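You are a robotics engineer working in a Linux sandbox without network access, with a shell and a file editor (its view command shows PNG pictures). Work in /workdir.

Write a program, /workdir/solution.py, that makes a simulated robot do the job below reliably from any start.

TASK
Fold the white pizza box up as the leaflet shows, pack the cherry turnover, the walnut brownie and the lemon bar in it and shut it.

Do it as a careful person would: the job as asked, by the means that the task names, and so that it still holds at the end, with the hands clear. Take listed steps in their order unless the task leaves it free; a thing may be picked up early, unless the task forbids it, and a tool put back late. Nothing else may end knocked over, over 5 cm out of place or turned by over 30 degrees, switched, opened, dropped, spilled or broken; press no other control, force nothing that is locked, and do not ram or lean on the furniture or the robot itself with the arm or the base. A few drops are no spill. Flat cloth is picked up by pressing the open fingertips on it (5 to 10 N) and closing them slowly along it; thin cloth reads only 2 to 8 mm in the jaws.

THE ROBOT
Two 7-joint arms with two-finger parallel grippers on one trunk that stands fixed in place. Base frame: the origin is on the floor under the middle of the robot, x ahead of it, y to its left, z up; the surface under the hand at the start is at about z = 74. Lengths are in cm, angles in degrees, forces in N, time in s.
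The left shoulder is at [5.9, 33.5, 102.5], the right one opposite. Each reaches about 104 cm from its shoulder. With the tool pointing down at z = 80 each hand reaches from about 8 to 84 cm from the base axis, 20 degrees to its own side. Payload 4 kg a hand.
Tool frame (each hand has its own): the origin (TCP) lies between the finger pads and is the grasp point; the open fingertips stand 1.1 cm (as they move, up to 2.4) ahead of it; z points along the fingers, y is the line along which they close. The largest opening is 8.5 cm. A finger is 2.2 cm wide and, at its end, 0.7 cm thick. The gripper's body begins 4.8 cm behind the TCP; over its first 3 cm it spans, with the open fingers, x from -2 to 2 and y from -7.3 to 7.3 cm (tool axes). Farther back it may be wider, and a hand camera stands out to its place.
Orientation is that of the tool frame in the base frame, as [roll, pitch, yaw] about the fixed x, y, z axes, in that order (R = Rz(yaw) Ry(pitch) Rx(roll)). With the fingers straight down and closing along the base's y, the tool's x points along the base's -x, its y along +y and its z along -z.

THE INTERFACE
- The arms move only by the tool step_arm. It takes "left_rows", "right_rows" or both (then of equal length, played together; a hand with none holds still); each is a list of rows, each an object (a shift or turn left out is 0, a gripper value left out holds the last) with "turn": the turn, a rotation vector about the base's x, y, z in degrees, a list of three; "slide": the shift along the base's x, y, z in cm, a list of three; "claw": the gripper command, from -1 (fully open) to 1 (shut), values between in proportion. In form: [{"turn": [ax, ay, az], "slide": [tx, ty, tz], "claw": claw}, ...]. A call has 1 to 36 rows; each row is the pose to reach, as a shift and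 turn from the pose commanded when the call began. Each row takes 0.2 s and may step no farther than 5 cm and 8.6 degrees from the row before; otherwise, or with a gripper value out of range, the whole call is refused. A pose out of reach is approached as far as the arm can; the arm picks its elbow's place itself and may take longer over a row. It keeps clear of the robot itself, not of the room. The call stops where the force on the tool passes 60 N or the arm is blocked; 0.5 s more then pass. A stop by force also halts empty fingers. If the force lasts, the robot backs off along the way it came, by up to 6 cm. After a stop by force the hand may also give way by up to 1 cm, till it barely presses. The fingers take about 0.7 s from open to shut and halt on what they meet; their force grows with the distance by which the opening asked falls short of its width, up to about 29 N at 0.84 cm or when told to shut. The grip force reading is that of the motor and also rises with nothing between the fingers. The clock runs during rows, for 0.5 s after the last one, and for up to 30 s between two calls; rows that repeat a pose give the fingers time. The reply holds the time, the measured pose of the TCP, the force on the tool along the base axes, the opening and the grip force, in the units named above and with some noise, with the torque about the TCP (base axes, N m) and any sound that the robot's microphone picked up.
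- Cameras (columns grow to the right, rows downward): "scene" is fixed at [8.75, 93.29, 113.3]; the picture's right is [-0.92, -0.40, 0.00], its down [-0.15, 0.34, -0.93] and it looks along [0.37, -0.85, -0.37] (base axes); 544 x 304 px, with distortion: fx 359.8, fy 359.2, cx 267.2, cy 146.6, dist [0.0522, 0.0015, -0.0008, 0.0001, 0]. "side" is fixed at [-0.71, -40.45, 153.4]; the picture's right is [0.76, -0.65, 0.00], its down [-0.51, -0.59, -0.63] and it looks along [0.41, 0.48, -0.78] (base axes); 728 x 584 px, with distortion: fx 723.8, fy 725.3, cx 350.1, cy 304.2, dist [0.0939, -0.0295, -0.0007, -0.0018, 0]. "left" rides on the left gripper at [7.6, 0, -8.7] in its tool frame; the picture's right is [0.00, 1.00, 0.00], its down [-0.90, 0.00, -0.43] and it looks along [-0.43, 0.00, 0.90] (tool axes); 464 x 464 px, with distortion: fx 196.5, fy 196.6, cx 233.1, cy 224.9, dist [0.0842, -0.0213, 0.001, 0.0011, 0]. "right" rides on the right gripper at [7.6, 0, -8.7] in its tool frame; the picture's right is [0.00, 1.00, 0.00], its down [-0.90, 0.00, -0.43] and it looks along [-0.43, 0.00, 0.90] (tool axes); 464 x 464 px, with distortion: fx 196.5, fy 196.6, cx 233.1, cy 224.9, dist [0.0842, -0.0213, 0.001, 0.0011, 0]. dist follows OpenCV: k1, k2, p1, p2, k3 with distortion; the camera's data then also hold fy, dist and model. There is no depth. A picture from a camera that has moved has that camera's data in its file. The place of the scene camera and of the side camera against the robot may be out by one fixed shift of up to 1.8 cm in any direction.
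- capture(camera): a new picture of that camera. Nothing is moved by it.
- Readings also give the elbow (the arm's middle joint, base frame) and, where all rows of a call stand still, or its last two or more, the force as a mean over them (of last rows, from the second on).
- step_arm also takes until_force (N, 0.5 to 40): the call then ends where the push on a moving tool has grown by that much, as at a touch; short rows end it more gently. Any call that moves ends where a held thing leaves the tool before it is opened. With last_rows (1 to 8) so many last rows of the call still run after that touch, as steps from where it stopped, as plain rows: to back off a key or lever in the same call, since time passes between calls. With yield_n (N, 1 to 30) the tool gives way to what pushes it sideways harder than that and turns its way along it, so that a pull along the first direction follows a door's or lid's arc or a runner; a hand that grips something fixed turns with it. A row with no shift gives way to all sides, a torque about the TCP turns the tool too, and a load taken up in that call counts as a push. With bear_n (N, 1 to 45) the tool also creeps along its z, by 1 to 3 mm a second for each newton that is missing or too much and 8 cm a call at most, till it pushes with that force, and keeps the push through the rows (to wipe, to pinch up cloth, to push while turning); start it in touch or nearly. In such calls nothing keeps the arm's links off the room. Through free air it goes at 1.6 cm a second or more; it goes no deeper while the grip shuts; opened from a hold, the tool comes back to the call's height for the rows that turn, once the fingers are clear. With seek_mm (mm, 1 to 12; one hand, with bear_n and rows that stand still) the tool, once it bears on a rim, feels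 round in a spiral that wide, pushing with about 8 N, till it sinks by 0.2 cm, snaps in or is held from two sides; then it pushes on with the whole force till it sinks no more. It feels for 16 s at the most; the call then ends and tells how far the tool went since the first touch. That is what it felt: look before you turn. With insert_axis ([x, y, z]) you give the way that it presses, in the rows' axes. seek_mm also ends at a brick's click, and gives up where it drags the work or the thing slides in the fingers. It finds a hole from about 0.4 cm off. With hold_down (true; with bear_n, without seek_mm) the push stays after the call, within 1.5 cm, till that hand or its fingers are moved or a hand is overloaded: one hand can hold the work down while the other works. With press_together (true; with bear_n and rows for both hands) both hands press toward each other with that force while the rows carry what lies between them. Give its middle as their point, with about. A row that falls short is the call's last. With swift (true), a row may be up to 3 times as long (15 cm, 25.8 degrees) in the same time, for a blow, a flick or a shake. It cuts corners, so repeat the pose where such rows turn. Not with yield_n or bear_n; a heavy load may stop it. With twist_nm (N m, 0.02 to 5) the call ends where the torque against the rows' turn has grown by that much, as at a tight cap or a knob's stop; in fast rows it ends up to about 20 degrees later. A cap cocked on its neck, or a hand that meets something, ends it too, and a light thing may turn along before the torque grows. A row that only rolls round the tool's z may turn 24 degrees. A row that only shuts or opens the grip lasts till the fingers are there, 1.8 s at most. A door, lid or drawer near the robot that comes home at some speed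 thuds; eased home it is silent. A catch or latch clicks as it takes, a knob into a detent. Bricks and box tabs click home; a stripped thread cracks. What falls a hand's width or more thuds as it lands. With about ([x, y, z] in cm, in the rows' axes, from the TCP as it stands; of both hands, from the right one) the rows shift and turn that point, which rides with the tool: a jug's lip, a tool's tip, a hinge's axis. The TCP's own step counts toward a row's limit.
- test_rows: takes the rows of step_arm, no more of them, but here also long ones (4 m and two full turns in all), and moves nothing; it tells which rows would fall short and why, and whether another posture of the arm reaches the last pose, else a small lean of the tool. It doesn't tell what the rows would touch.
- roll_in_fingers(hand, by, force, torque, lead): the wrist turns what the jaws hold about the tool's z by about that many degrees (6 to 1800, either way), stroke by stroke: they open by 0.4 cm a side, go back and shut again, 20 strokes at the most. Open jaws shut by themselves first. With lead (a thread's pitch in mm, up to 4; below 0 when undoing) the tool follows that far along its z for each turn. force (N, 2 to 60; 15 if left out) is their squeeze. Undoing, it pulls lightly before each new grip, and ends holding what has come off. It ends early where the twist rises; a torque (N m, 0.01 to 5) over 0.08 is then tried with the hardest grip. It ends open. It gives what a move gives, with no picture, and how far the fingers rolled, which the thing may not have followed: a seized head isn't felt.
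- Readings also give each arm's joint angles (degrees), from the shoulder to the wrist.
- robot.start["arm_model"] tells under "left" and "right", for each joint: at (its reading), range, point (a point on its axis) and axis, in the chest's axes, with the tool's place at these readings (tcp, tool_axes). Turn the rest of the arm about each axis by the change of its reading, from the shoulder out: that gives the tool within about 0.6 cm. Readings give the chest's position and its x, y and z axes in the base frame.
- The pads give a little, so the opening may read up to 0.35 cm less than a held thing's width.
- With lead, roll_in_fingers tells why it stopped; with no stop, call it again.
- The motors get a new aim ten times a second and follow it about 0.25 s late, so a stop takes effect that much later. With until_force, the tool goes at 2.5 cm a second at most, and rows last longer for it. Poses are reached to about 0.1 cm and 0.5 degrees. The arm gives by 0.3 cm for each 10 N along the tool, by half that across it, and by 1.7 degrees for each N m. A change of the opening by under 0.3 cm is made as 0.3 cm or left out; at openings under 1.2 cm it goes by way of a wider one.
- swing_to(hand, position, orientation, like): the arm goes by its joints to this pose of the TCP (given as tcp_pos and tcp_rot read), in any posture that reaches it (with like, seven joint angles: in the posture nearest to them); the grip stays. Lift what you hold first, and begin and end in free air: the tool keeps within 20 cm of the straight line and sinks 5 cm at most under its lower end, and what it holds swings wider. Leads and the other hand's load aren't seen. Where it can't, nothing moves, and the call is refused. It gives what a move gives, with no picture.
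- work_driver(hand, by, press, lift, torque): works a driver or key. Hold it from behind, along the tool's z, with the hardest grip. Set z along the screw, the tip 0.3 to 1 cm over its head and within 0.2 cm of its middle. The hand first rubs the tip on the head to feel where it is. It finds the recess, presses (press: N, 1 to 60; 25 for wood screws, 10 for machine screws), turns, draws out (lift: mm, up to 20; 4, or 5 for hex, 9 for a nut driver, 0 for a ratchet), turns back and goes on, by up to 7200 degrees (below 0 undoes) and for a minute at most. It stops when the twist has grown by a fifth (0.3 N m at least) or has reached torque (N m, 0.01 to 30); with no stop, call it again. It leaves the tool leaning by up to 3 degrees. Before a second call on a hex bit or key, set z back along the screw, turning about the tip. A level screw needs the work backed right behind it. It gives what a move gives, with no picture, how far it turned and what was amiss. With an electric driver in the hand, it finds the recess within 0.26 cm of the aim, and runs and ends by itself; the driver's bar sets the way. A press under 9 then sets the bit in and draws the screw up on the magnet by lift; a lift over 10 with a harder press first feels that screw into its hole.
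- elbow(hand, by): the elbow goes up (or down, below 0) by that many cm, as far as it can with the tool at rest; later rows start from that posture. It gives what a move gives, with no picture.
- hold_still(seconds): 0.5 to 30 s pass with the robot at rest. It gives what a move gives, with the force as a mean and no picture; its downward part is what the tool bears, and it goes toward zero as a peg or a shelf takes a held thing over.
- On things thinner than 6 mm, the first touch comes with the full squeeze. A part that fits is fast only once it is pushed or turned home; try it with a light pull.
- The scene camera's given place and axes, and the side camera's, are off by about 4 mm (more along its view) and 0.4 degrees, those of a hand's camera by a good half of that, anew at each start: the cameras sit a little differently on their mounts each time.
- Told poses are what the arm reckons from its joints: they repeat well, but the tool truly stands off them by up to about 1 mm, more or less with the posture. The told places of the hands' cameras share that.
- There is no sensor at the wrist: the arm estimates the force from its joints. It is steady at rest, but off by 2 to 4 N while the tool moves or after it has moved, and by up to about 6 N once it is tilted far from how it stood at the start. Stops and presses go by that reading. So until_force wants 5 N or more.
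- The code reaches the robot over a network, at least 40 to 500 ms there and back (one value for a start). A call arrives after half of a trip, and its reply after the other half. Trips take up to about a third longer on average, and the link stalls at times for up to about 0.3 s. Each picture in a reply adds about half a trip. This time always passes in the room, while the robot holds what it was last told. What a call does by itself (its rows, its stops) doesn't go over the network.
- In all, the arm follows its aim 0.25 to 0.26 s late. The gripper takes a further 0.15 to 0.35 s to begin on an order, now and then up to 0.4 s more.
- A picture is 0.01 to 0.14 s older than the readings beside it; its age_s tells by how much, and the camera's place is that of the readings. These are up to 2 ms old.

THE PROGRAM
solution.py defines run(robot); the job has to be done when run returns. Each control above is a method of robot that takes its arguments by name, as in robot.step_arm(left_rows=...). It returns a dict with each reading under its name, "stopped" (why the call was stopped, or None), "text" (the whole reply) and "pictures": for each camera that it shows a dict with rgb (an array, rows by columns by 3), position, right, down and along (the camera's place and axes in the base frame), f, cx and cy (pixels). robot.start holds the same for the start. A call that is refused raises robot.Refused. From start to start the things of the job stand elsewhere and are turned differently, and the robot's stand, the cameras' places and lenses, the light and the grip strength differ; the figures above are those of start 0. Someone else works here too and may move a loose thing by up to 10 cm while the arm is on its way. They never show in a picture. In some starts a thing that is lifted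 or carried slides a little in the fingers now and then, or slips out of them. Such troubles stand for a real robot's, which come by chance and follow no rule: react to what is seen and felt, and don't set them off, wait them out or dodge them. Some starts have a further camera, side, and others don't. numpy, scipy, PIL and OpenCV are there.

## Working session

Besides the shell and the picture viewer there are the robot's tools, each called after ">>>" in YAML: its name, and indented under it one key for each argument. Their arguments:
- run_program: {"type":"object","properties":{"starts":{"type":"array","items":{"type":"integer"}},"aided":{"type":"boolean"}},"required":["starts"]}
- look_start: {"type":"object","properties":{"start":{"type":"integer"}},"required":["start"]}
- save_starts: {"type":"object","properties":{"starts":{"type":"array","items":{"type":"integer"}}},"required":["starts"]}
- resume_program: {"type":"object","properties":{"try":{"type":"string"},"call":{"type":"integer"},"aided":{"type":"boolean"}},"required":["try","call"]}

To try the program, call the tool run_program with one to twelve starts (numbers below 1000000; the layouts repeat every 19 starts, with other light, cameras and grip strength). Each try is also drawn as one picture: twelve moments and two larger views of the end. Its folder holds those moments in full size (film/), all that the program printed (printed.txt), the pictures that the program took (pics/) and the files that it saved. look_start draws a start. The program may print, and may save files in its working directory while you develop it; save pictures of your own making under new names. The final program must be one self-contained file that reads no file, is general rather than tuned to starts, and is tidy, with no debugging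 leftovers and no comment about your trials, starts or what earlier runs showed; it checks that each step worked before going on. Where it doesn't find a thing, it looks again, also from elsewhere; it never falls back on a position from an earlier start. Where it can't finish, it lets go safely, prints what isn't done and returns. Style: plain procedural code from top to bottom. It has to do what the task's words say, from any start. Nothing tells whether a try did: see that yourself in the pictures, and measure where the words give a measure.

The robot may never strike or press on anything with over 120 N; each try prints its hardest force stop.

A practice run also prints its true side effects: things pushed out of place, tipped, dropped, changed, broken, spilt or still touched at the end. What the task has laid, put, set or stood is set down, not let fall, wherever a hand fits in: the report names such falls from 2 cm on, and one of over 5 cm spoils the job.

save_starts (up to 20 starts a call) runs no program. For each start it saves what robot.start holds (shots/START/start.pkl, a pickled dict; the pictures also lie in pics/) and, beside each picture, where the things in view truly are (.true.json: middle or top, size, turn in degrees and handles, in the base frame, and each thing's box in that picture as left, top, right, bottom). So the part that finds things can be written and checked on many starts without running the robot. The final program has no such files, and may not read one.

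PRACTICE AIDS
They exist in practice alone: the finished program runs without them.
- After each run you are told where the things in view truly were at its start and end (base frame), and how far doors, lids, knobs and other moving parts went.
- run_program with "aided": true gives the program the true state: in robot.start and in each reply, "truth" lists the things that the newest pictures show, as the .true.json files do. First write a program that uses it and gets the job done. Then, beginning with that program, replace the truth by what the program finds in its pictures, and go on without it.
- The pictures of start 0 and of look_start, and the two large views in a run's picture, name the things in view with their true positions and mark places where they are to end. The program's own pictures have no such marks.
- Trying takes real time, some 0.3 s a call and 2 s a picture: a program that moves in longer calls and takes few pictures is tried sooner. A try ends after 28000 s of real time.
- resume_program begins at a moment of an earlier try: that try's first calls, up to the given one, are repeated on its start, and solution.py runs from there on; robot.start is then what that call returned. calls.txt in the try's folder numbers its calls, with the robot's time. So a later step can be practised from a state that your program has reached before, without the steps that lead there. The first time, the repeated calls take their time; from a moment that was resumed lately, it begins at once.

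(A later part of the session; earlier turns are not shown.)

>>> run_program:
  starts: [14,4,18,15,2,26,29,36]
  aided: true

```text
start 14: the program ran to its end; ended at 1486 s after 599 calls; force stops 0; side effects: none; picture: runs/041_start14/film.png
truly, at the start (base frame, cm): white pizza box middle [51.4, 12.1, 74.1], turned 10.0 degrees; cherry turnover middle [36.0, -24.5, 75.0], turned -105.0 degrees; white pizza box inside top [51.3, 12.2, 74.3], turned 10.0 degrees; walnut brownie middle [44.1, -21.7, 74.9], turned 64.0 degrees; lemon bar middle [63.5, -20.5, 75.0], turned -20.0 degrees; white pizza box back wall middle [49.2, 24.0, 74.1], turned to -0.0 degrees (shut 90.0, open 0.0); white pizza box right side middle [62.7, 14.1, 74.1], turned to 0.0 degrees (shut 90.0, open 0.0); white pizza box right back ear middle [60.6, 25.9, 74.1], turned to 0.0 degrees (shut 90.0, open 0.0); white pizza box left side middle [40.0, 10.0, 74.1], turned to 0.0 degrees (shut 90.0, open 0.0); white pizza box left back ear middle [37.9, 21.8, 74.1], turned to 0.0 degrees (shut 90.0, open 0.0); white pizza box front wall middle [53.5, 0.2, 74.1], turned to -0.0 degrees (shut 90.0, open 0.0); white pizza box lid middle [47.2, 35.3, 74.1], turned to 0.0 degrees (shut 90.0, open 0.0); white pizza box wall top middle [54.0, -2.5, 74.1], turned to -0.0 degrees (shut 90.0, open 0.0); white pizza box right front ear middle [64.9, 2.1, 74.1], turned to -0.0 degrees (shut 90.0, open 0.0); white pizza box right lid wing middle [57.5, 37.5, 74.1], turned to 0.0 degrees (shut 90.0, open 0.0); white pizza box left front ear middle [42.2, -2.0, 74.1], turned to -0.0 degrees (shut 90.0, open 0.0)
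truly, at the end (base frame, cm): white pizza box middle [48.1, 8.0, 74.2], turned 0.0 degrees; cherry turnover middle [48.0, 4.2, 75.3], turned 180.0 degrees; white pizza box inside top [48.1, 8.2, 74.3], turned 0.0 degrees; walnut brownie middle [51.4, 11.4, 75.3], turned 89.0 degrees; lemon bar middle [44.6, 11.4, 75.3], turned -91.0 degrees; white pizza box lid flap middle [48.1, 35.1, 87.9], turned to 81.7 degrees (shut 90.0, open 0.0); white pizza box left lid wing middle [39.4, 28.4, 81.8], turned to 88.3 degrees (shut 90.0, open 0.0); white pizza box lid middle [48.1, 29.4, 80.2], turned to 42.0 degrees (shut 90.0, open 0.0); white pizza box wall top middle [48.1, -1.3, 79.0], turned to 78.1 degrees (shut 90.0, open 0.0); white pizza box front wall middle [48.1, -1.7, 76.6], turned to 89.5 degrees (shut 90.0, open 0.0); white pizza box right lid wing middle [56.9, 28.3, 81.8], turned to 87.7 degrees (shut 90.0, open 0.0); white pizza box inner wall middle [48.1, -0.9, 76.7], turned to 100.9 degrees (shut 90.0, open 0.0); white pizza box left back ear middle [39.7, 20.0, 76.6], turned to 15.2 degrees (shut 90.0, open 0.0); white pizza box left side middle [38.9, 8.0, 76.6], turned to 89.6 degrees (shut 90.0, open 0.0); white pizza box back wall middle [48.1, 20.1, 74.2], turned to -0.6 degrees (shut 90.0, open 0.0); white pizza box right side middle [57.3, 8.0, 76.6], turned to 89.2 degrees (shut 90.0, open 0.0)
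truly, parts that move: white pizza box back wall turns from 90 (shut) to 0 (open) degrees: -0 at the start, -9.4 to 3.2 on the way, -0.6 at the end; white pizza box right side turns from 90 (shut) to 0 (open) degrees: 0 at the start, 0 to 152.4 on the way, 89.2 at the end; white pizza box right back ear turns from 90 (shut) to 0 (open) degrees: 0 at the start, -51.1 to 160 on the way, 94.2 at the end; white pizza box left side turns from 90 (shut) to 0 (open) degrees: 0 at the start, 0 to 148 on the way, 89.6 at the end; white pizza box left back ear turns from 90 (shut) to 0 (open) degrees: 0 at the start, -34.1 to 27.9 on the way, 15.2 at the end; white pizza box front wall turns from 90 (shut) to 0 (open) degrees: -0 at the start, -0 to 91.1 on the way, 89.5 at the end; white pizza box lid turns from 90 (shut) to 0 (open) degrees: 0 at the start, -0.4 to 87.3 on the way, 42 at the end; white pizza box wall top turns from 90 (shut) to 0 (open) degrees: -0 at the start, -0 to 91.1 on the way, 78.1 at the end
!! While folding the back ears: the box has slid from under the hand. t=321
!! While shutting the lid: the lid does not stay down. t=1177
!! While shutting the lid: the lid does not stay down. t=1329
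!! While shutting the lid: the lid does not stay down. t=1476
Not done

start 4: the program ran to its end; ended at 1184 s after 493 calls; force stops 0; side effects: none; picture: runs/041_start4/film.png
truly, at the start (base frame, cm): white pizza box middle [50.2, 8.8, 74.1], turned 9.0 degrees; cherry turnover middle [58.8, -22.2, 75.0], turned 87.0 degrees; white pizza box inside top [50.2, 9.0, 74.3], turned 9.0 degrees; walnut brownie middle [32.9, -33.4, 74.9], turned 89.0 degrees; lemon bar middle [41.3, -23.5, 75.0], turned -123.0 degrees; white pizza box right side middle [61.6, 10.7, 74.1], turned to 0.0 degrees (shut 90.0, open 0.0); white pizza box back wall middle [48.3, 20.7, 74.1], turned to -0.0 degrees (shut 90.0, open 0.0); white pizza box right back ear middle [59.7, 22.5, 74.1], turned to 0.0 degrees (shut 90.0, open 0.0); box leaflet middle [76.5, 15.7, 87.3], turned -86.0 degrees; white pizza box front wall middle [52.1, -3.1, 74.1], turned to -0.0 degrees (shut 90.0, open 0.0); white pizza box left side middle [38.8, 7.0, 74.1], turned to 0.0 degrees (shut 90.0, open 0.0); white pizza box right front ear middle [63.6, -1.4, 74.1], turned to -0.0 degrees (shut 90.0, open 0.0); white pizza box wall top middle [52.6, -5.8, 74.1], turned to -0.0 degrees (shut 90.0, open 0.0); white pizza box left back ear middle [36.9, 18.8, 74.1], turned to 0.0 degrees (shut 90.0, open 0.0); white pizza box inner wall middle [53.0, -8.5, 74.1], turned to 0.0 degrees (shut 90.0, open 0.0); white pizza box left front ear middle [40.8, -5.1, 74.1], turned to -0.0 degrees (shut 90.0, open 0.0)
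truly, at the end (base frame, cm): white pizza box middle [47.2, 7.5, 74.1], turned -2.0 degrees; cherry turnover middle [46.9, 3.6, 75.3], turned -2.0 degrees; white pizza box inside top [47.2, 7.7, 74.3], turned -2.0 degrees; walnut brownie middle [50.8, 10.7, 75.2], turned 87.0 degrees; lemon bar middle [44.0, 11.1, 75.3], turned -92.0 degrees; white pizza box wall top middle [46.9, -1.8, 78.9], turned to 91.9 degrees (shut 90.0, open 0.0); white pizza box lid flap middle [47.0, -1.0, 77.3], turned to 88.5 degrees (shut 90.0, open 0.0); white pizza box lid middle [47.2, 8.2, 79.1], turned to 91.0 degrees (shut 90.0, open 0.0); white pizza box inner wall middle [46.9, -1.4, 76.6], turned to 87.2 degrees (shut 90.0, open 0.0); white pizza box front wall middle [46.9, -2.2, 76.6], turned to 89.4 degrees (shut 90.0, open 0.0); white pizza box left lid wing middle [38.5, 8.1, 77.3], turned to 89.1 degrees (shut 90.0, open 0.0); white pizza box right lid wing middle [56.0, 7.6, 77.3], turned to 87.9 degrees (shut 90.0, open 0.0); white pizza box right side middle [56.3, 7.2, 76.6], turned to 90.2 degrees (shut 90.0, open 0.0); white pizza box left side middle [38.1, 7.8, 76.6], turned to 90.0 degrees (shut 90.0, open 0.0); white pizza box back wall middle [47.5, 17.3, 76.6], turned to 87.8 degrees (shut 90.0, open 0.0); white pizza box left back ear middle [41.0, 16.9, 76.5], turned to 93.9 degrees (shut 90.0, open 0.0)
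truly, parts that move: white pizza box right side turns from 90 (shut) to 0 (open) degrees: 0 at the start, 0 to 153.6 on the way, 90.2 at the end; white pizza box back wall turns from 90 (shut) to 0 (open) degrees: -0 at the start, -0.2 to 90.6 on the way, 87.8 at the end; white pizza box right back ear turns from 90 (shut) to 0 (open) degrees: 0 at the start, -55.2 to 158.3 on the way, 93.2 at the end; white pizza box front wall turns from 90 (shut) to 0 (open) degrees: -0 at the start, -0 to 90.9 on the way, 89.4 at the end; white pizza box left side turns from 90 (shut) to 0 (open) degrees: 0 at the start, 0 to 149.4 on the way, 90 at the end; white pizza box right front ear turns from 90 (shut) to 0 (open) degrees: -0 at the start, -55.3 to 140 on the way, 89.6 at the end; white pizza box wall top turns from 90 (shut) to 0 (open) degrees: -0 at the start, -0 to 97.3 on the way, 91.9 at the end; white pizza box left back ear turns from 90 (shut) to 0 (open) degrees: 0 at the start, -40.1 to 160.5 on the way, 93.9 at the end
!! While packing the cherry turnover: the pastry has slipped out of the fingers. t=850

start 18: the program ran to its end; ended at 1223 s after 486 calls; force stops 0; side effects: none; picture: runs/041_start18/film.png
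truly, at the start (base frame, cm): white pizza box middle [52.6, 15.0, 74.1], turned -24.0 degrees; cherry turnover middle [44.0, -24.8, 75.0], turned 26.0 degrees; white pizza box inside top [52.7, 15.1, 74.3], turned -24.0 degrees; walnut brownie middle [41.4, -12.0, 74.9], turned -164.0 degrees; lemon bar middle [53.2, -16.8, 75.0], turned 4.0 degrees; white pizza box left side middle [42.1, 19.7, 74.1], turned to 0.0 degrees (shut 90.0, open 0.0); white pizza box back wall middle [57.5, 26.0, 74.1], turned to -0.0 degrees (shut 90.0, open 0.0); white pizza box left back ear middle [47.0, 30.7, 74.1], turned to 0.0 degrees (shut 90.0, open 0.0); white pizza box right side middle [63.2, 10.3, 74.1], turned to 0.0 degrees (shut 90.0, open 0.0); white pizza box front wall middle [47.7, 3.9, 74.1], turned to -0.0 degrees (shut 90.0, open 0.0); white pizza box right back ear middle [68.1, 21.3, 74.1], turned to 0.0 degrees (shut 90.0, open 0.0); white pizza box left front ear middle [37.1, 8.5, 74.1], turned to -0.0 degrees (shut 90.0, open 0.0); white pizza box lid middle [62.2, 36.6, 74.1], turned to 0.0 degrees (shut 90.0, open 0.0); white pizza box wall top middle [46.6, 1.4, 74.1], turned to -0.0 degrees (shut 90.0, open 0.0); white pizza box left lid wing middle [52.7, 41.2, 74.1], turned to 0.0 degrees (shut 90.0, open 0.0); white pizza box inner wall middle [45.5, -1.0, 74.1], turned to 0.0 degrees (shut 90.0, open 0.0)
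truly, at the end (base frame, cm): white pizza box middle [47.2, 7.5, 74.1], turned -1.0 degrees; cherry turnover middle [47.1, 3.6, 75.3], turned -1.0 degrees; white pizza box inside top [47.2, 7.6, 74.3], turned -1.0 degrees; walnut brownie middle [50.6, 10.8, 75.2], turned 89.0 degrees; lemon bar middle [43.8, 10.9, 75.3], turned -91.0 degrees; white pizza box wall top middle [47.0, -1.9, 78.9], turned to 91.6 degrees (shut 90.0, open 0.0); white pizza box lid middle [47.2, 8.0, 78.6], turned to 92.5 degrees (shut 90.0, open 0.0); white pizza box inner wall middle [47.0, -1.5, 76.6], turned to 87.5 degrees (shut 90.0, open 0.0); white pizza box front wall middle [47.0, -2.2, 76.6], turned to 89.4 degrees (shut 90.0, open 0.0); white pizza box lid flap middle [47.0, -1.1, 76.3], turned to 87.6 degrees (shut 90.0, open 0.0); white pizza box left lid wing middle [38.4, 7.9, 76.7], turned to 87.8 degrees (shut 90.0, open 0.0); white pizza box right lid wing middle [55.9, 7.6, 76.7], turned to 88.8 degrees (shut 90.0, open 0.0); white pizza box left side middle [38.0, 7.6, 76.6], turned to 89.9 degrees (shut 90.0, open 0.0); white pizza box right side middle [56.3, 7.3, 76.6], turned to 90.3 degrees (shut 90.0, open 0.0); white pizza box back wall middle [47.3, 17.1, 76.6], turned to 89.6 degrees (shut 90.0, open 0.0); white pizza box left back ear middle [40.9, 16.6, 76.5], turned to 96.0 degrees (shut 90.0, open 0.0)
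truly, parts that move: white pizza box left side turns from 90 (shut) to 0 (open) degrees: 0 at the start, 0 to 147.4 on the way, 89.9 at the end; white pizza box back wall turns from 90 (shut) to 0 (open) degrees: -0 at the start, -0.7 to 90.5 on the way, 89.6 at the end; white pizza box left back ear turns from 90 (shut) to 0 (open) degrees: 0 at the start, -31.1 to 161.5 on the way, 96 at the end; white pizza box right side turns from 90 (shut) to 0 (open) degrees: 0 at the start, 0 to 153.1 on the way, 90.3 at the end; white pizza box front wall turns from 90 (shut) to 0 (open) degrees: -0 at the start, -0 to 90.8 on the way, 89.4 at the end; white pizza box right back ear turns from 90 (shut) to 0 (open) degrees: 0 at the start, -53.6 to 154.2 on the way, 90.5 at the end; white pizza box left front ear turns from 90 (shut) to 0 (open) degrees: -0 at the start, -31.2 to 140.4 on the way, 89.6 at the end; white pizza box lid turns from 90 (shut) to 0 (open) degrees: 0 at the start, -1.1 to 92.5 on the way, 92.5 at the end
!! While raising the front wall: something lies in the way of the fingers. t=427

start 15: the program ran to its end; ended at 1231 s after 448 calls; force stops 0; side effects: none; picture: runs/041_start15/film.png
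truly, at the start (base frame, cm): white pizza box middle [41.2, 18.2, 74.1], turned 3.0 degrees; cherry turnover middle [46.7, -14.7, 75.0], turned 89.0 degrees; white pizza box inside top [41.1, 18.4, 74.3], turned 3.0 degrees; walnut brownie middle [56.2, -25.7, 74.9], turned 160.0 degrees; lemon bar middle [59.6, -14.2, 75.0], turned 112.0 degrees; white pizza box right side middle [52.7, 18.8, 74.1], turned to 0.0 degrees (shut 90.0, open 0.0); white pizza box right front ear middle [53.4, 6.6, 74.1], turned to -0.0 degrees (shut 90.0, open 0.0); white pizza box right back ear middle [52.0, 30.8, 74.1], turned to 0.0 degrees (shut 90.0, open 0.0); white pizza box front wall middle [41.8, 6.1, 74.1], turned to -0.0 degrees (shut 90.0, open 0.0); white pizza box wall top middle [42.0, 3.4, 74.1], turned to -0.0 degrees (shut 90.0, open 0.0); white pizza box back wall middle [40.5, 30.3, 74.1], turned to -0.0 degrees (shut 90.0, open 0.0); white pizza box inner wall middle [42.2, 0.7, 74.1], turned to 0.0 degrees (shut 90.0, open 0.0); box leaflet middle [76.8, 27.9, 87.3], turned -86.0 degrees; white pizza box left side middle [29.6, 17.5, 74.1], turned to 0.0 degrees (shut 90.0, open 0.0); white pizza box left front ear middle [30.3, 5.3, 74.1], turned to -0.0 degrees (shut 90.0, open 0.0); white pizza box right lid wing middle [50.4, 42.7, 74.1], turned to 0.0 degrees (shut 90.0, open 0.0)
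truly, at the end (base frame, cm): white pizza box middle [47.3, 7.3, 74.1], turned -1.0 degrees; cherry turnover middle [47.2, 3.4, 75.3], turned -1.0 degrees; white pizza box inside top [47.3, 7.5, 74.3], turned -1.0 degrees; walnut brownie middle [50.8, 10.8, 75.2], turned 89.0 degrees; lemon bar middle [44.0, 10.9, 75.3], turned 89.0 degrees; white pizza box wall top middle [47.2, -2.0, 78.9], turned to 91.4 degrees (shut 90.0, open 0.0); white pizza box lid middle [47.3, 7.9, 78.6], turned to 92.6 degrees (shut 90.0, open 0.0); white pizza box inner wall middle [47.2, -1.6, 76.6], turned to 87.8 degrees (shut 90.0, open 0.0); white pizza box front wall middle [47.2, -2.3, 76.6], turned to 89.4 degrees (shut 90.0, open 0.0); white pizza box lid flap middle [47.2, -1.2, 76.3], turned to 87.5 degrees (shut 90.0, open 0.0); white pizza box right lid wing middle [56.1, 7.5, 76.7], turned to 87.8 degrees (shut 90.0, open 0.0); white pizza box left lid wing middle [38.6, 7.7, 76.7], turned to 88.9 degrees (shut 90.0, open 0.0); white pizza box right side middle [56.5, 7.2, 76.6], turned to 89.5 degrees (shut 90.0, open 0.0); white pizza box left side middle [38.1, 7.5, 76.6], turned to 89.6 degrees (shut 90.0, open 0.0); white pizza box back wall middle [47.4, 17.0, 76.6], turned to 89.5 degrees (shut 90.0, open 0.0); white pizza box left back ear middle [40.9, 16.5, 76.6], turned to 94.7 degrees (shut 90.0, open 0.0)
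truly, parts that move: white pizza box right side turns from 90 (shut) to 0 (open) degrees: 0 at the start, 0 to 151.6 on the way, 89.5 at the end; white pizza box right front ear turns from 90 (shut) to 0 (open) degrees: -0 at the start, -48.4 to 138 on the way, 89.6 at the end; white pizza box right back ear turns from 90 (shut) to 0 (open) degrees: 0 at the start, -48.4 to 154.1 on the way, 90.8 at the end; white pizza box front wall turns from 90 (shut) to 0 (open) degrees: -0 at the start, -0 to 91.1 on the way, 89.4 at the end; white pizza box wall top turns from 90 (shut) to 0 (open) degrees: -0 at the start, -0 to 94.2 on the way, 91.4 at the end; white pizza box back wall turns from 90 (shut) to 0 (open) degrees: -0 at the start, -0.5 to 90.5 on the way, 89.5 at the end; white pizza box inner wall turns from 90 (shut) to 0 (open) degrees: 0 at the start, 0 to 109.7 on the way, 87.8 at the end; white pizza box left side turns from 90 (shut) to 0 (open) degrees: 0 at the start, 0 to 150.6 on the way, 89.6 at the end

start 2: the program ran to its end; ended at 1227 s after 486 calls; force stops 0; side effects: none; picture: runs/041_start2/film.png
truly, at the start (base frame, cm): white pizza box middle [58.9, 25.8, 74.1], turned 25.0 degrees; cherry turnover middle [41.6, -15.9, 75.0], turned -150.0 degrees; white pizza box inside top [58.8, 26.0, 74.3], turned 25.0 degrees; walnut brownie middle [54.9, -23.3, 74.9], turned -125.0 degrees; lemon bar middle [56.2, -2.3, 75.0], turned 88.0 degrees; white pizza box left side middle [48.4, 21.0, 74.1], turned to 0.0 degrees (shut 90.0, open 0.0); white pizza box left back ear middle [43.3, 31.9, 74.1], turned to 0.0 degrees (shut 90.0, open 0.0); white pizza box back wall middle [53.8, 36.8, 74.1], turned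 to -0.0 degrees (shut 90.0, open 0.0); white pizza box left front ear middle [53.5, 9.9, 74.1], turned to -0.0 degrees (shut 90.0, open 0.0); white pizza box left lid wing middle [39.2, 43.1, 74.1], turned to 0.0 degrees (shut 90.0, open 0.0); white pizza box front wall middle [63.9, 14.9, 74.1], turned to -0.0 degrees (shut 90.0, open 0.0); white pizza box lid middle [48.9, 47.3, 74.1], turned to 0.0 degrees (shut 90.0, open 0.0); white pizza box right side middle [69.4, 30.7, 74.1], turned to 0.0 degrees (shut 90.0, open 0.0); white pizza box right back ear middle [64.3, 41.6, 74.1], turned to 0.0 degrees (shut 90.0, open 0.0); white pizza box wall top middle [65.1, 12.4, 74.1], turned to -0.0 degrees (shut 90.0, open 0.0); white pizza box inner wall middle [66.2, 9.9, 74.1], turned to 0.0 degrees (shut 90.0, open 0.0)
truly, at the end (base frame, cm): white pizza box middle [45.9, 8.0, 74.1], turned 0.0 degrees; cherry turnover middle [45.7, 3.9, 75.3], turned -180.0 degrees; white pizza box inside top [45.9, 8.1, 74.3], turned 0.0 degrees; walnut brownie middle [49.3, 11.2, 75.2], turned -90.0 degrees; lemon bar middle [42.6, 11.4, 75.3], turned 90.0 degrees; white pizza box wall top middle [45.9, -1.4, 79.0], turned to 84.8 degrees (shut 90.0, open 0.0); white pizza box lid middle [45.9, 8.6, 78.9], turned to 92.3 degrees (shut 90.0, open 0.0); white pizza box lid flap middle [45.9, -0.6, 76.9], turned to 87.5 degrees (shut 90.0, open 0.0); white pizza box inner wall middle [45.9, -1.0, 76.7], turned to 94.3 degrees (shut 90.0, open 0.0); white pizza box front wall middle [45.9, -1.7, 76.6], turned to 89.4 degrees (shut 90.0, open 0.0); white pizza box right lid wing middle [54.7, 8.3, 77.0], turned to 88.3 degrees (shut 90.0, open 0.0); white pizza box left lid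 wing middle [37.1, 8.3, 77.0], turned to 87.9 degrees (shut 90.0, open 0.0); white pizza box right side middle [55.1, 8.0, 76.6], turned to 89.4 degrees (shut 90.0, open 0.0); white pizza box left side middle [36.7, 7.9, 76.6], turned to 89.7 degrees (shut 90.0, open 0.0); white pizza box back wall middle [45.9, 17.7, 76.6], turned to 88.0 degrees (shut 90.0, open 0.0); white pizza box left back ear middle [39.4, 17.1, 76.6], turned to 94.2 degrees (shut 90.0, open 0.0)
truly, parts that move: white pizza box left side turns from 90 (shut) to 0 (open) degrees: 0 at the start, 0 to 145.2 on the way, 89.7 at the end; white pizza box left back ear turns from 90 (shut) to 0 (open) degrees: 0 at the start, -25.4 to 162.3 on the way, 94.2 at the end; white pizza box back wall turns from 90 (shut) to 0 (open) degrees: -0 at the start, -0.9 to 90.5 on the way, 88 at the end; white pizza box left front ear turns from 90 (shut) to 0 (open) degrees: -0 at the start, -25.5 to 136.1 on the way, 89.6 at the end; white pizza box left lid wing turns from 90 (shut) to 0 (open) degrees: 0 at the start, 0 to 147.4 on the way, 87.9 at the end; white pizza box front wall turns from 90 (shut) to 0 (open) degrees: -0 at the start, -0 to 91.4 on the way, 89.4 at the end; white pizza box lid turns from 90 (shut) to 0 (open) degrees: 0 at the start, -0.6 to 92.6 on the way, 92.3 at the end; white pizza box right side turns from 90 (shut) to 0 (open) degrees: 0 at the start, 0 to 151.2 on the way, 89.4 at the end

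start 26: the program ran to its end; ended at 1192 s after 450 calls; force stops 0; side effects: none; picture: runs/041_start26/film.png
truly, at the start (base frame, cm): white pizza box middle [58.0, 19.6, 74.1], turned 17.0 degrees; cherry turnover middle [51.0, -17.2, 75.0], turned 29.0 degrees; white pizza box inside top [57.9, 19.8, 74.3], turned 17.0 degrees; walnut brownie middle [68.2, -24.4, 74.9], turned 85.0 degrees; lemon bar middle [58.8, -7.1, 75.0], turned 150.0 degrees; white pizza box left back ear middle [43.4, 27.7, 74.1], turned to 0.0 degrees (shut 90.0, open 0.0); white pizza box left side middle [46.9, 16.2, 74.1], turned to 0.0 degrees (shut 90.0, open 0.0); white pizza box back wall middle [54.4, 31.2, 74.1], turned to -0.0 degrees (shut 90.0, open 0.0); white pizza box left lid wing middle [40.8, 39.4, 74.1], turned to 0.0 degrees (shut 90.0, open 0.0); white pizza box lid middle [51.0, 42.2, 74.1], turned to 0.0 degrees (shut 90.0, open 0.0); white pizza box left front ear middle [50.5, 4.5, 74.1], turned to -0.0 degrees (shut 90.0, open 0.0); white pizza box right back ear middle [65.5, 34.5, 74.1], turned to 0.0 degrees (shut 90.0, open 0.0); white pizza box front wall middle [61.5, 8.1, 74.1], turned to -0.0 degrees (shut 90.0, open 0.0); white pizza box right side middle [69.0, 23.0, 74.1], turned to 0.0 degrees (shut 90.0, open 0.0); white pizza box wall top middle [62.3, 5.5, 74.1], turned to -0.0 degrees (shut 90.0, open 0.0); white pizza box right lid wing middle [61.1, 45.6, 74.1], turned to 0.0 degrees (shut 90.0, open 0.0)
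truly, at the end (base frame, cm): white pizza box middle [49.0, 11.6, 74.1], turned -1.0 degrees; cherry turnover middle [48.9, 7.6, 75.3], turned -1.0 degrees; white pizza box inside top [49.0, 11.8, 74.3], turned -1.0 degrees; walnut brownie middle [52.5, 15.1, 75.2], turned 89.0 degrees; lemon bar middle [45.7, 15.1, 75.3], turned 89.0 degrees; white pizza box wall top middle [48.9, 2.3, 79.0], turned to 82.9 degrees (shut 90.0, open 0.0); white pizza box lid middle [49.0, 12.2, 78.6], turned to 93.0 degrees (shut 90.0, open 0.0); white pizza box inner wall middle [48.9, 2.7, 76.7], turned to 96.1 degrees (shut 90.0, open 0.0); white pizza box front wall middle [48.9, 1.9, 76.6], turned to 89.4 degrees (shut 90.0, open 0.0); white pizza box lid flap middle [48.9, 3.0, 76.3], turned to 87.0 degrees (shut 90.0, open 0.0); white pizza box right lid wing middle [57.8, 11.8, 76.7], turned to 87.8 degrees (shut 90.0, open 0.0); white pizza box left lid wing middle [40.3, 12.1, 76.7], turned to 89.2 degrees (shut 90.0, open 0.0); white pizza box right side middle [58.2, 11.5, 76.6], turned to 89.6 degrees (shut 90.0, open 0.0); white pizza box left side middle [39.9, 11.8, 76.6], turned to 89.7 degrees (shut 90.0, open 0.0); white pizza box back wall middle [49.2, 21.3, 76.6], turned to 89.1 degrees (shut 90.0, open 0.0); white pizza box right back ear middle [55.6, 20.7, 76.6], turned to 93.3 degrees (shut 90.0, open 0.0)
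truly, parts that move: white pizza box left back ear turns from 90 (shut) to 0 (open) degrees: 0 at the start, -33.7 to 158.6 on the way, 93.8 at the end; white pizza box left side turns from 90 (shut) to 0 (open) degrees: 0 at the start, 0 to 147.9 on the way, 89.7 at the end; white pizza box back wall turns from 90 (shut) to 0 (open) degrees: -0 at the start, -0.3 to 90.6 on the way, 89.1 at the end; white pizza box left lid wing turns from 90 (shut) to 0 (open) degrees: 0 at the start, 0 to 149.4 on the way, 89.2 at the end; white pizza box lid turns from 90 (shut) to 0 (open) degrees: 0 at the start, -0.7 to 93 on the way, 93 at the end; white pizza box left front ear turns from 90 (shut) to 0 (open) degrees: -0 at the start, -33.7 to 137.7 on the way, 89.6 at the end; white pizza box right back ear turns from 90 (shut) to 0 (open) degrees: 0 at the start, -27.9 to 157.2 on the way, 93.3 at the end; white pizza box front wall turns from 90 (shut) to 0 (open) degrees: -0 at the start, -0 to 91.9 on the way, 89.4 at the end

start 29: the program ran to its end; ended at 1181 s after 459 calls; force stops 0; side effects: none; picture: runs/041_start29/film.png
truly, at the start (base frame, cm): white pizza box middle [48.9, 23.5, 74.1], turned 20.0 degrees; cherry turnover middle [55.4, -8.6, 75.0], turned 44.0 degrees; white pizza box inside top [48.8, 23.7, 74.3], turned 20.0 degrees; walnut brownie middle [39.4, -4.1, 74.9], turned 51.0 degrees; lemon bar middle [67.2, -7.5, 75.0], turned 76.0 degrees; white pizza box inner wall middle [54.7, 7.0, 74.1], turned to 0.0 degrees (shut 90.0, open 0.0); white pizza box wall top middle [53.8, 9.6, 74.1], turned to -0.0 degrees (shut 90.0, open 0.0); white pizza box back wall middle [44.8, 34.9, 74.1], turned to -0.0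 degrees (shut 90.0, open 0.0); white pizza box left front ear middle [42.1, 8.1, 74.1], turned to -0.0 degrees (shut 90.0, open 0.0); white pizza box front wall middle [52.9, 12.2, 74.1], turned to -0.0 degrees (shut 90.0, open 0.0); white pizza box right side middle [59.8, 27.4, 74.1], turned to 0.0 degrees (shut 90.0, open 0.0); white pizza box right back ear middle [55.7, 38.7, 74.1], turned to 0.0 degrees (shut 90.0, open 0.0); white pizza box left side middle [38.0, 19.6, 74.1], turned to 0.0 degrees (shut 90.0, open 0.0); white pizza box left back ear middle [34.0, 31.0, 74.1], turned to 0.0 degrees (shut 90.0, open 0.0); white pizza box lid middle [40.9, 45.8, 74.1], turned to 0.0 degrees (shut 90.0, open 0.0); white pizza box right front ear middle [63.9, 15.9, 74.1], turned to -0.0 degrees (shut 90.0, open 0.0)
truly, at the end (base frame, cm): white pizza box middle [46.0, 7.7, 74.1], turned 0.0 degrees; cherry turnover middle [46.0, 3.6, 75.3], turned -1.0 degrees; white pizza box inside top [46.0, 7.9, 74.3], turned 0.0 degrees; walnut brownie middle [49.4, 11.1, 75.2], turned 90.0 degrees; lemon bar middle [42.6, 11.2, 75.3], turned 90.0 degrees; white pizza box wall top middle [46.0, -1.6, 79.0], turned to 86.4 degrees (shut 90.0, open 0.0); white pizza box lid middle [46.0, 8.3, 78.6], turned to 92.4 degrees (shut 90.0, open 0.0); white pizza box inner wall middle [46.0, -1.3, 76.6], turned to 92.8 degrees (shut 90.0, open 0.0); white pizza box front wall middle [46.0, -2.0, 76.6], turned to 89.4 degrees (shut 90.0, open 0.0); white pizza box lid flap middle [46.0, -0.9, 76.3], turned to 87.7 degrees (shut 90.0, open 0.0); white pizza box right lid wing middle [54.8, 8.0, 76.7], turned to 87.8 degrees (shut 90.0, open 0.0); white pizza box left lid wing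 middle [37.2, 8.0, 76.7], turned to 87.8 degrees (shut 90.0, open 0.0); white pizza box right side middle [55.2, 7.7, 76.6], turned to 89.5 degrees (shut 90.0, open 0.0); white pizza box left side middle [36.8, 7.7, 76.6], turned to 89.8 degrees (shut 90.0, open 0.0); white pizza box back wall middle [46.0, 17.4, 76.6], turned to 89.6 degrees (shut 90.0, open 0.0); white pizza box left back ear middle [39.5, 16.8, 76.6], turned to 95.5 degrees (shut 90.0, open 0.0)
truly, parts that move: white pizza box inner wall turns from 90 (shut) to 0 (open) degrees: 0 at the start, 0 to 121.3 on the way, 92.8 at the end; white pizza box wall top turns from 90 (shut) to 0 (open) degrees: -0 at the start, -0 to 90.7 on the way, 86.4 at the end; white pizza box back wall turns from 90 (shut) to 0 (open) degrees: -0 at the start, -0.4 to 90.5 on the way, 89.6 at the end; white pizza box left front ear turns from 90 (shut) to 0 (open) degrees: -0 at the start, -40 to 138.3 on the way, 89.6 at the end; white pizza box front wall turns from 90 (shut) to 0 (open) degrees: -0 at the start, -0 to 91.6 on the way, 89.4 at the end; white pizza box right side turns from 90 (shut) to 0 (open) degrees: 0 at the start, 0 to 147.2 on the way, 89.5 at the end; white pizza box right back ear turns from 90 (shut) to 0 (open) degrees: 0 at the start, -30.2 to 152 on the way, 90.3 at the end; white pizza box left side turns from 90 (shut) to 0 (open) degrees: 0 at the start, 0 to 149.4 on the way, 89.8 at the end

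start 36: the program ran to its end; ended at 1399 s after 529 calls; force stops 0; side effects: none; picture: runs/041_start36/film.png
truly, at the start (base frame, cm): white pizza box middle [44.7, 24.3, 74.1], turned 16.0 degrees; cherry turnover middle [40.6, -6.7, 75.0], turned 170.0 degrees; white pizza box inside top [44.6, 24.5, 74.3], turned 16.0 degrees; walnut brownie middle [53.3, -17.8, 74.9], turned -118.0 degrees; lemon bar middle [65.7, -7.3, 75.0], turned 7.0 degrees; white pizza box right side middle [55.8, 27.4, 74.1], turned to 0.0 degrees (shut 90.0, open 0.0); white pizza box right back ear middle [52.6, 39.0, 74.1], turned to 0.0 degrees (shut 90.0, open 0.0); white pizza box back wall middle [41.5, 36.0, 74.1], turned to -0.0 degrees (shut 90.0, open 0.0); white pizza box right front ear middle [59.1, 15.6, 74.1], turned to -0.0 degrees (shut 90.0, open 0.0); box leaflet middle [77.7, 27.6, 87.3], turned -100.0 degrees; white pizza box front wall middle [47.9, 12.7, 74.1], turned to -0.0 degrees (shut 90.0, open 0.0); white pizza box wall top middle [48.7, 10.1, 74.1], turned to -0.0 degrees (shut 90.0, open 0.0); white pizza box inner wall middle [49.4, 7.5, 74.1], turned to 0.0 degrees (shut 90.0, open 0.0); white pizza box left side middle [33.5, 21.2, 74.1], turned to 0.0 degrees (shut 90.0, open 0.0); white pizza box right lid wing middle [48.5, 50.2, 74.1], turned to 0.0 degrees (shut 90.0, open 0.0); white pizza box left back ear middle [30.3, 32.8, 74.1], turned to 0.0 degrees (shut 90.0, open 0.0)
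truly, at the end (base frame, cm): white pizza box middle [46.1, 10.6, 74.1], turned -1.0 degrees; cherry turnover middle [46.1, 6.4, 75.3], turned 179.0 degrees; white pizza box inside top [46.1, 10.8, 74.3], turned -1.0 degrees; walnut brownie middle [49.6, 13.8, 75.2], turned -91.0 degrees; lemon bar middle [42.8, 14.0, 75.3], turned -91.0 degrees; white pizza box wall top middle [45.9, 1.3, 79.0], turned to 84.8 degrees (shut 90.0, open 0.0); white pizza box lid middle [46.1, 11.3, 79.0], turned to 91.8 degrees (shut 90.0, open 0.0); white pizza box lid flap middle [46.0, 2.1, 77.0], turned to 88.0 degrees (shut 90.0, open 0.0); white pizza box inner wall middle [46.0, 1.7, 76.7], turned to 94.3 degrees (shut 90.0, open 0.0); white pizza box front wall middle [45.9, 0.9, 76.6], turned to 89.4 degrees (shut 90.0, open 0.0); white pizza box right lid wing middle [54.8, 10.8, 77.1], turned to 87.8 degrees (shut 90.0, open 0.0); white pizza box left lid wing middle [37.3, 11.1, 77.1], turned to 88.9 degrees (shut 90.0, open 0.0); white pizza box right side middle [55.2, 10.5, 76.6], turned to 89.6 degrees (shut 90.0, open 0.0); white pizza box left side middle [36.9, 10.7, 76.6], turned to 89.6 degrees (shut 90.0, open 0.0); white pizza box back wall middle [46.2, 20.4, 76.6], turned to 88.0 degrees (shut 90.0, open 0.0); white pizza box right back ear middle [52.7, 19.6, 76.6], turned to 94.7 degrees (shut 90.0, open 0.0)
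truly, parts that move: white pizza box right side turns from 90 (shut) to 0 (open) degrees: 0 at the start, 0 to 145.4 on the way, 89.6 at the end; white pizza box right back ear turns from 90 (shut) to 0 (open) degrees: 0 at the start, -26 to 160.3 on the way, 94.7 at the end; white pizza box back wall turns from 90 (shut) to 0 (open) degrees: -0 at the start, -0.6 to 90.7 on the way, 88 at the end; white pizza box right front ear turns from 90 (shut) to 0 (open) degrees: -0 at the start, -26 to 137.8 on the way, 89.6 at the end; white pizza box front wall turns from 90 (shut) to 0 (open) degrees: -0 at the start, -0 to 91.4 on the way, 89.4 at the end; white pizza box wall top turns from 90 (shut) to 0 (open) degrees: -0 at the start, -0 to 89.4 on the way, 84.8 at the end; white pizza box inner wall turns from 90 (shut) to 0 (open) degrees: 0 at the start, 0 to 121.7 on the way, 94.3 at the end; white pizza box left side turns from 90 (shut) to 0 (open) degrees: 0 at the start, 0 to 149.4 on the way, 89.6 at the end
!! While folding the back ears: the box has slid from under the hand. t=383
!! While packing the cherry turnover: the pastry has slipped out of the fingers. t=1016
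```

```bash
cd /workdir; wc dev/p?_*.py; ls runs | tail -30
```

```text
   44   191  1308 dev/p1_head.py
   62   404  2946 dev/p2_model.py
  174  1182  9286 dev/p3_see.py
  184  1040  7597 dev/p4_move.py
  203  1275  9755 dev/p5_find.py
  344  2080 14697 dev/p6_fold.py
  218  1304  9542 dev/p7_pack.py
   63   250  2250 dev/p8_run.py
 1292  7726 57381 total
037_start0
037_start1
037_start10
037_start13
037_start16
037_start17
037_start18
037_start7
038_start16
039_start16
040_start0
040_start11
040_start12
040_start13
040_start14
040_start18
040_start3
040_start4
040_start5
040_start6
040_start8
040_start9
041_start14
041_start15
041_start18
041_start2
041_start26
041_start29
041_start36
041_start4
```

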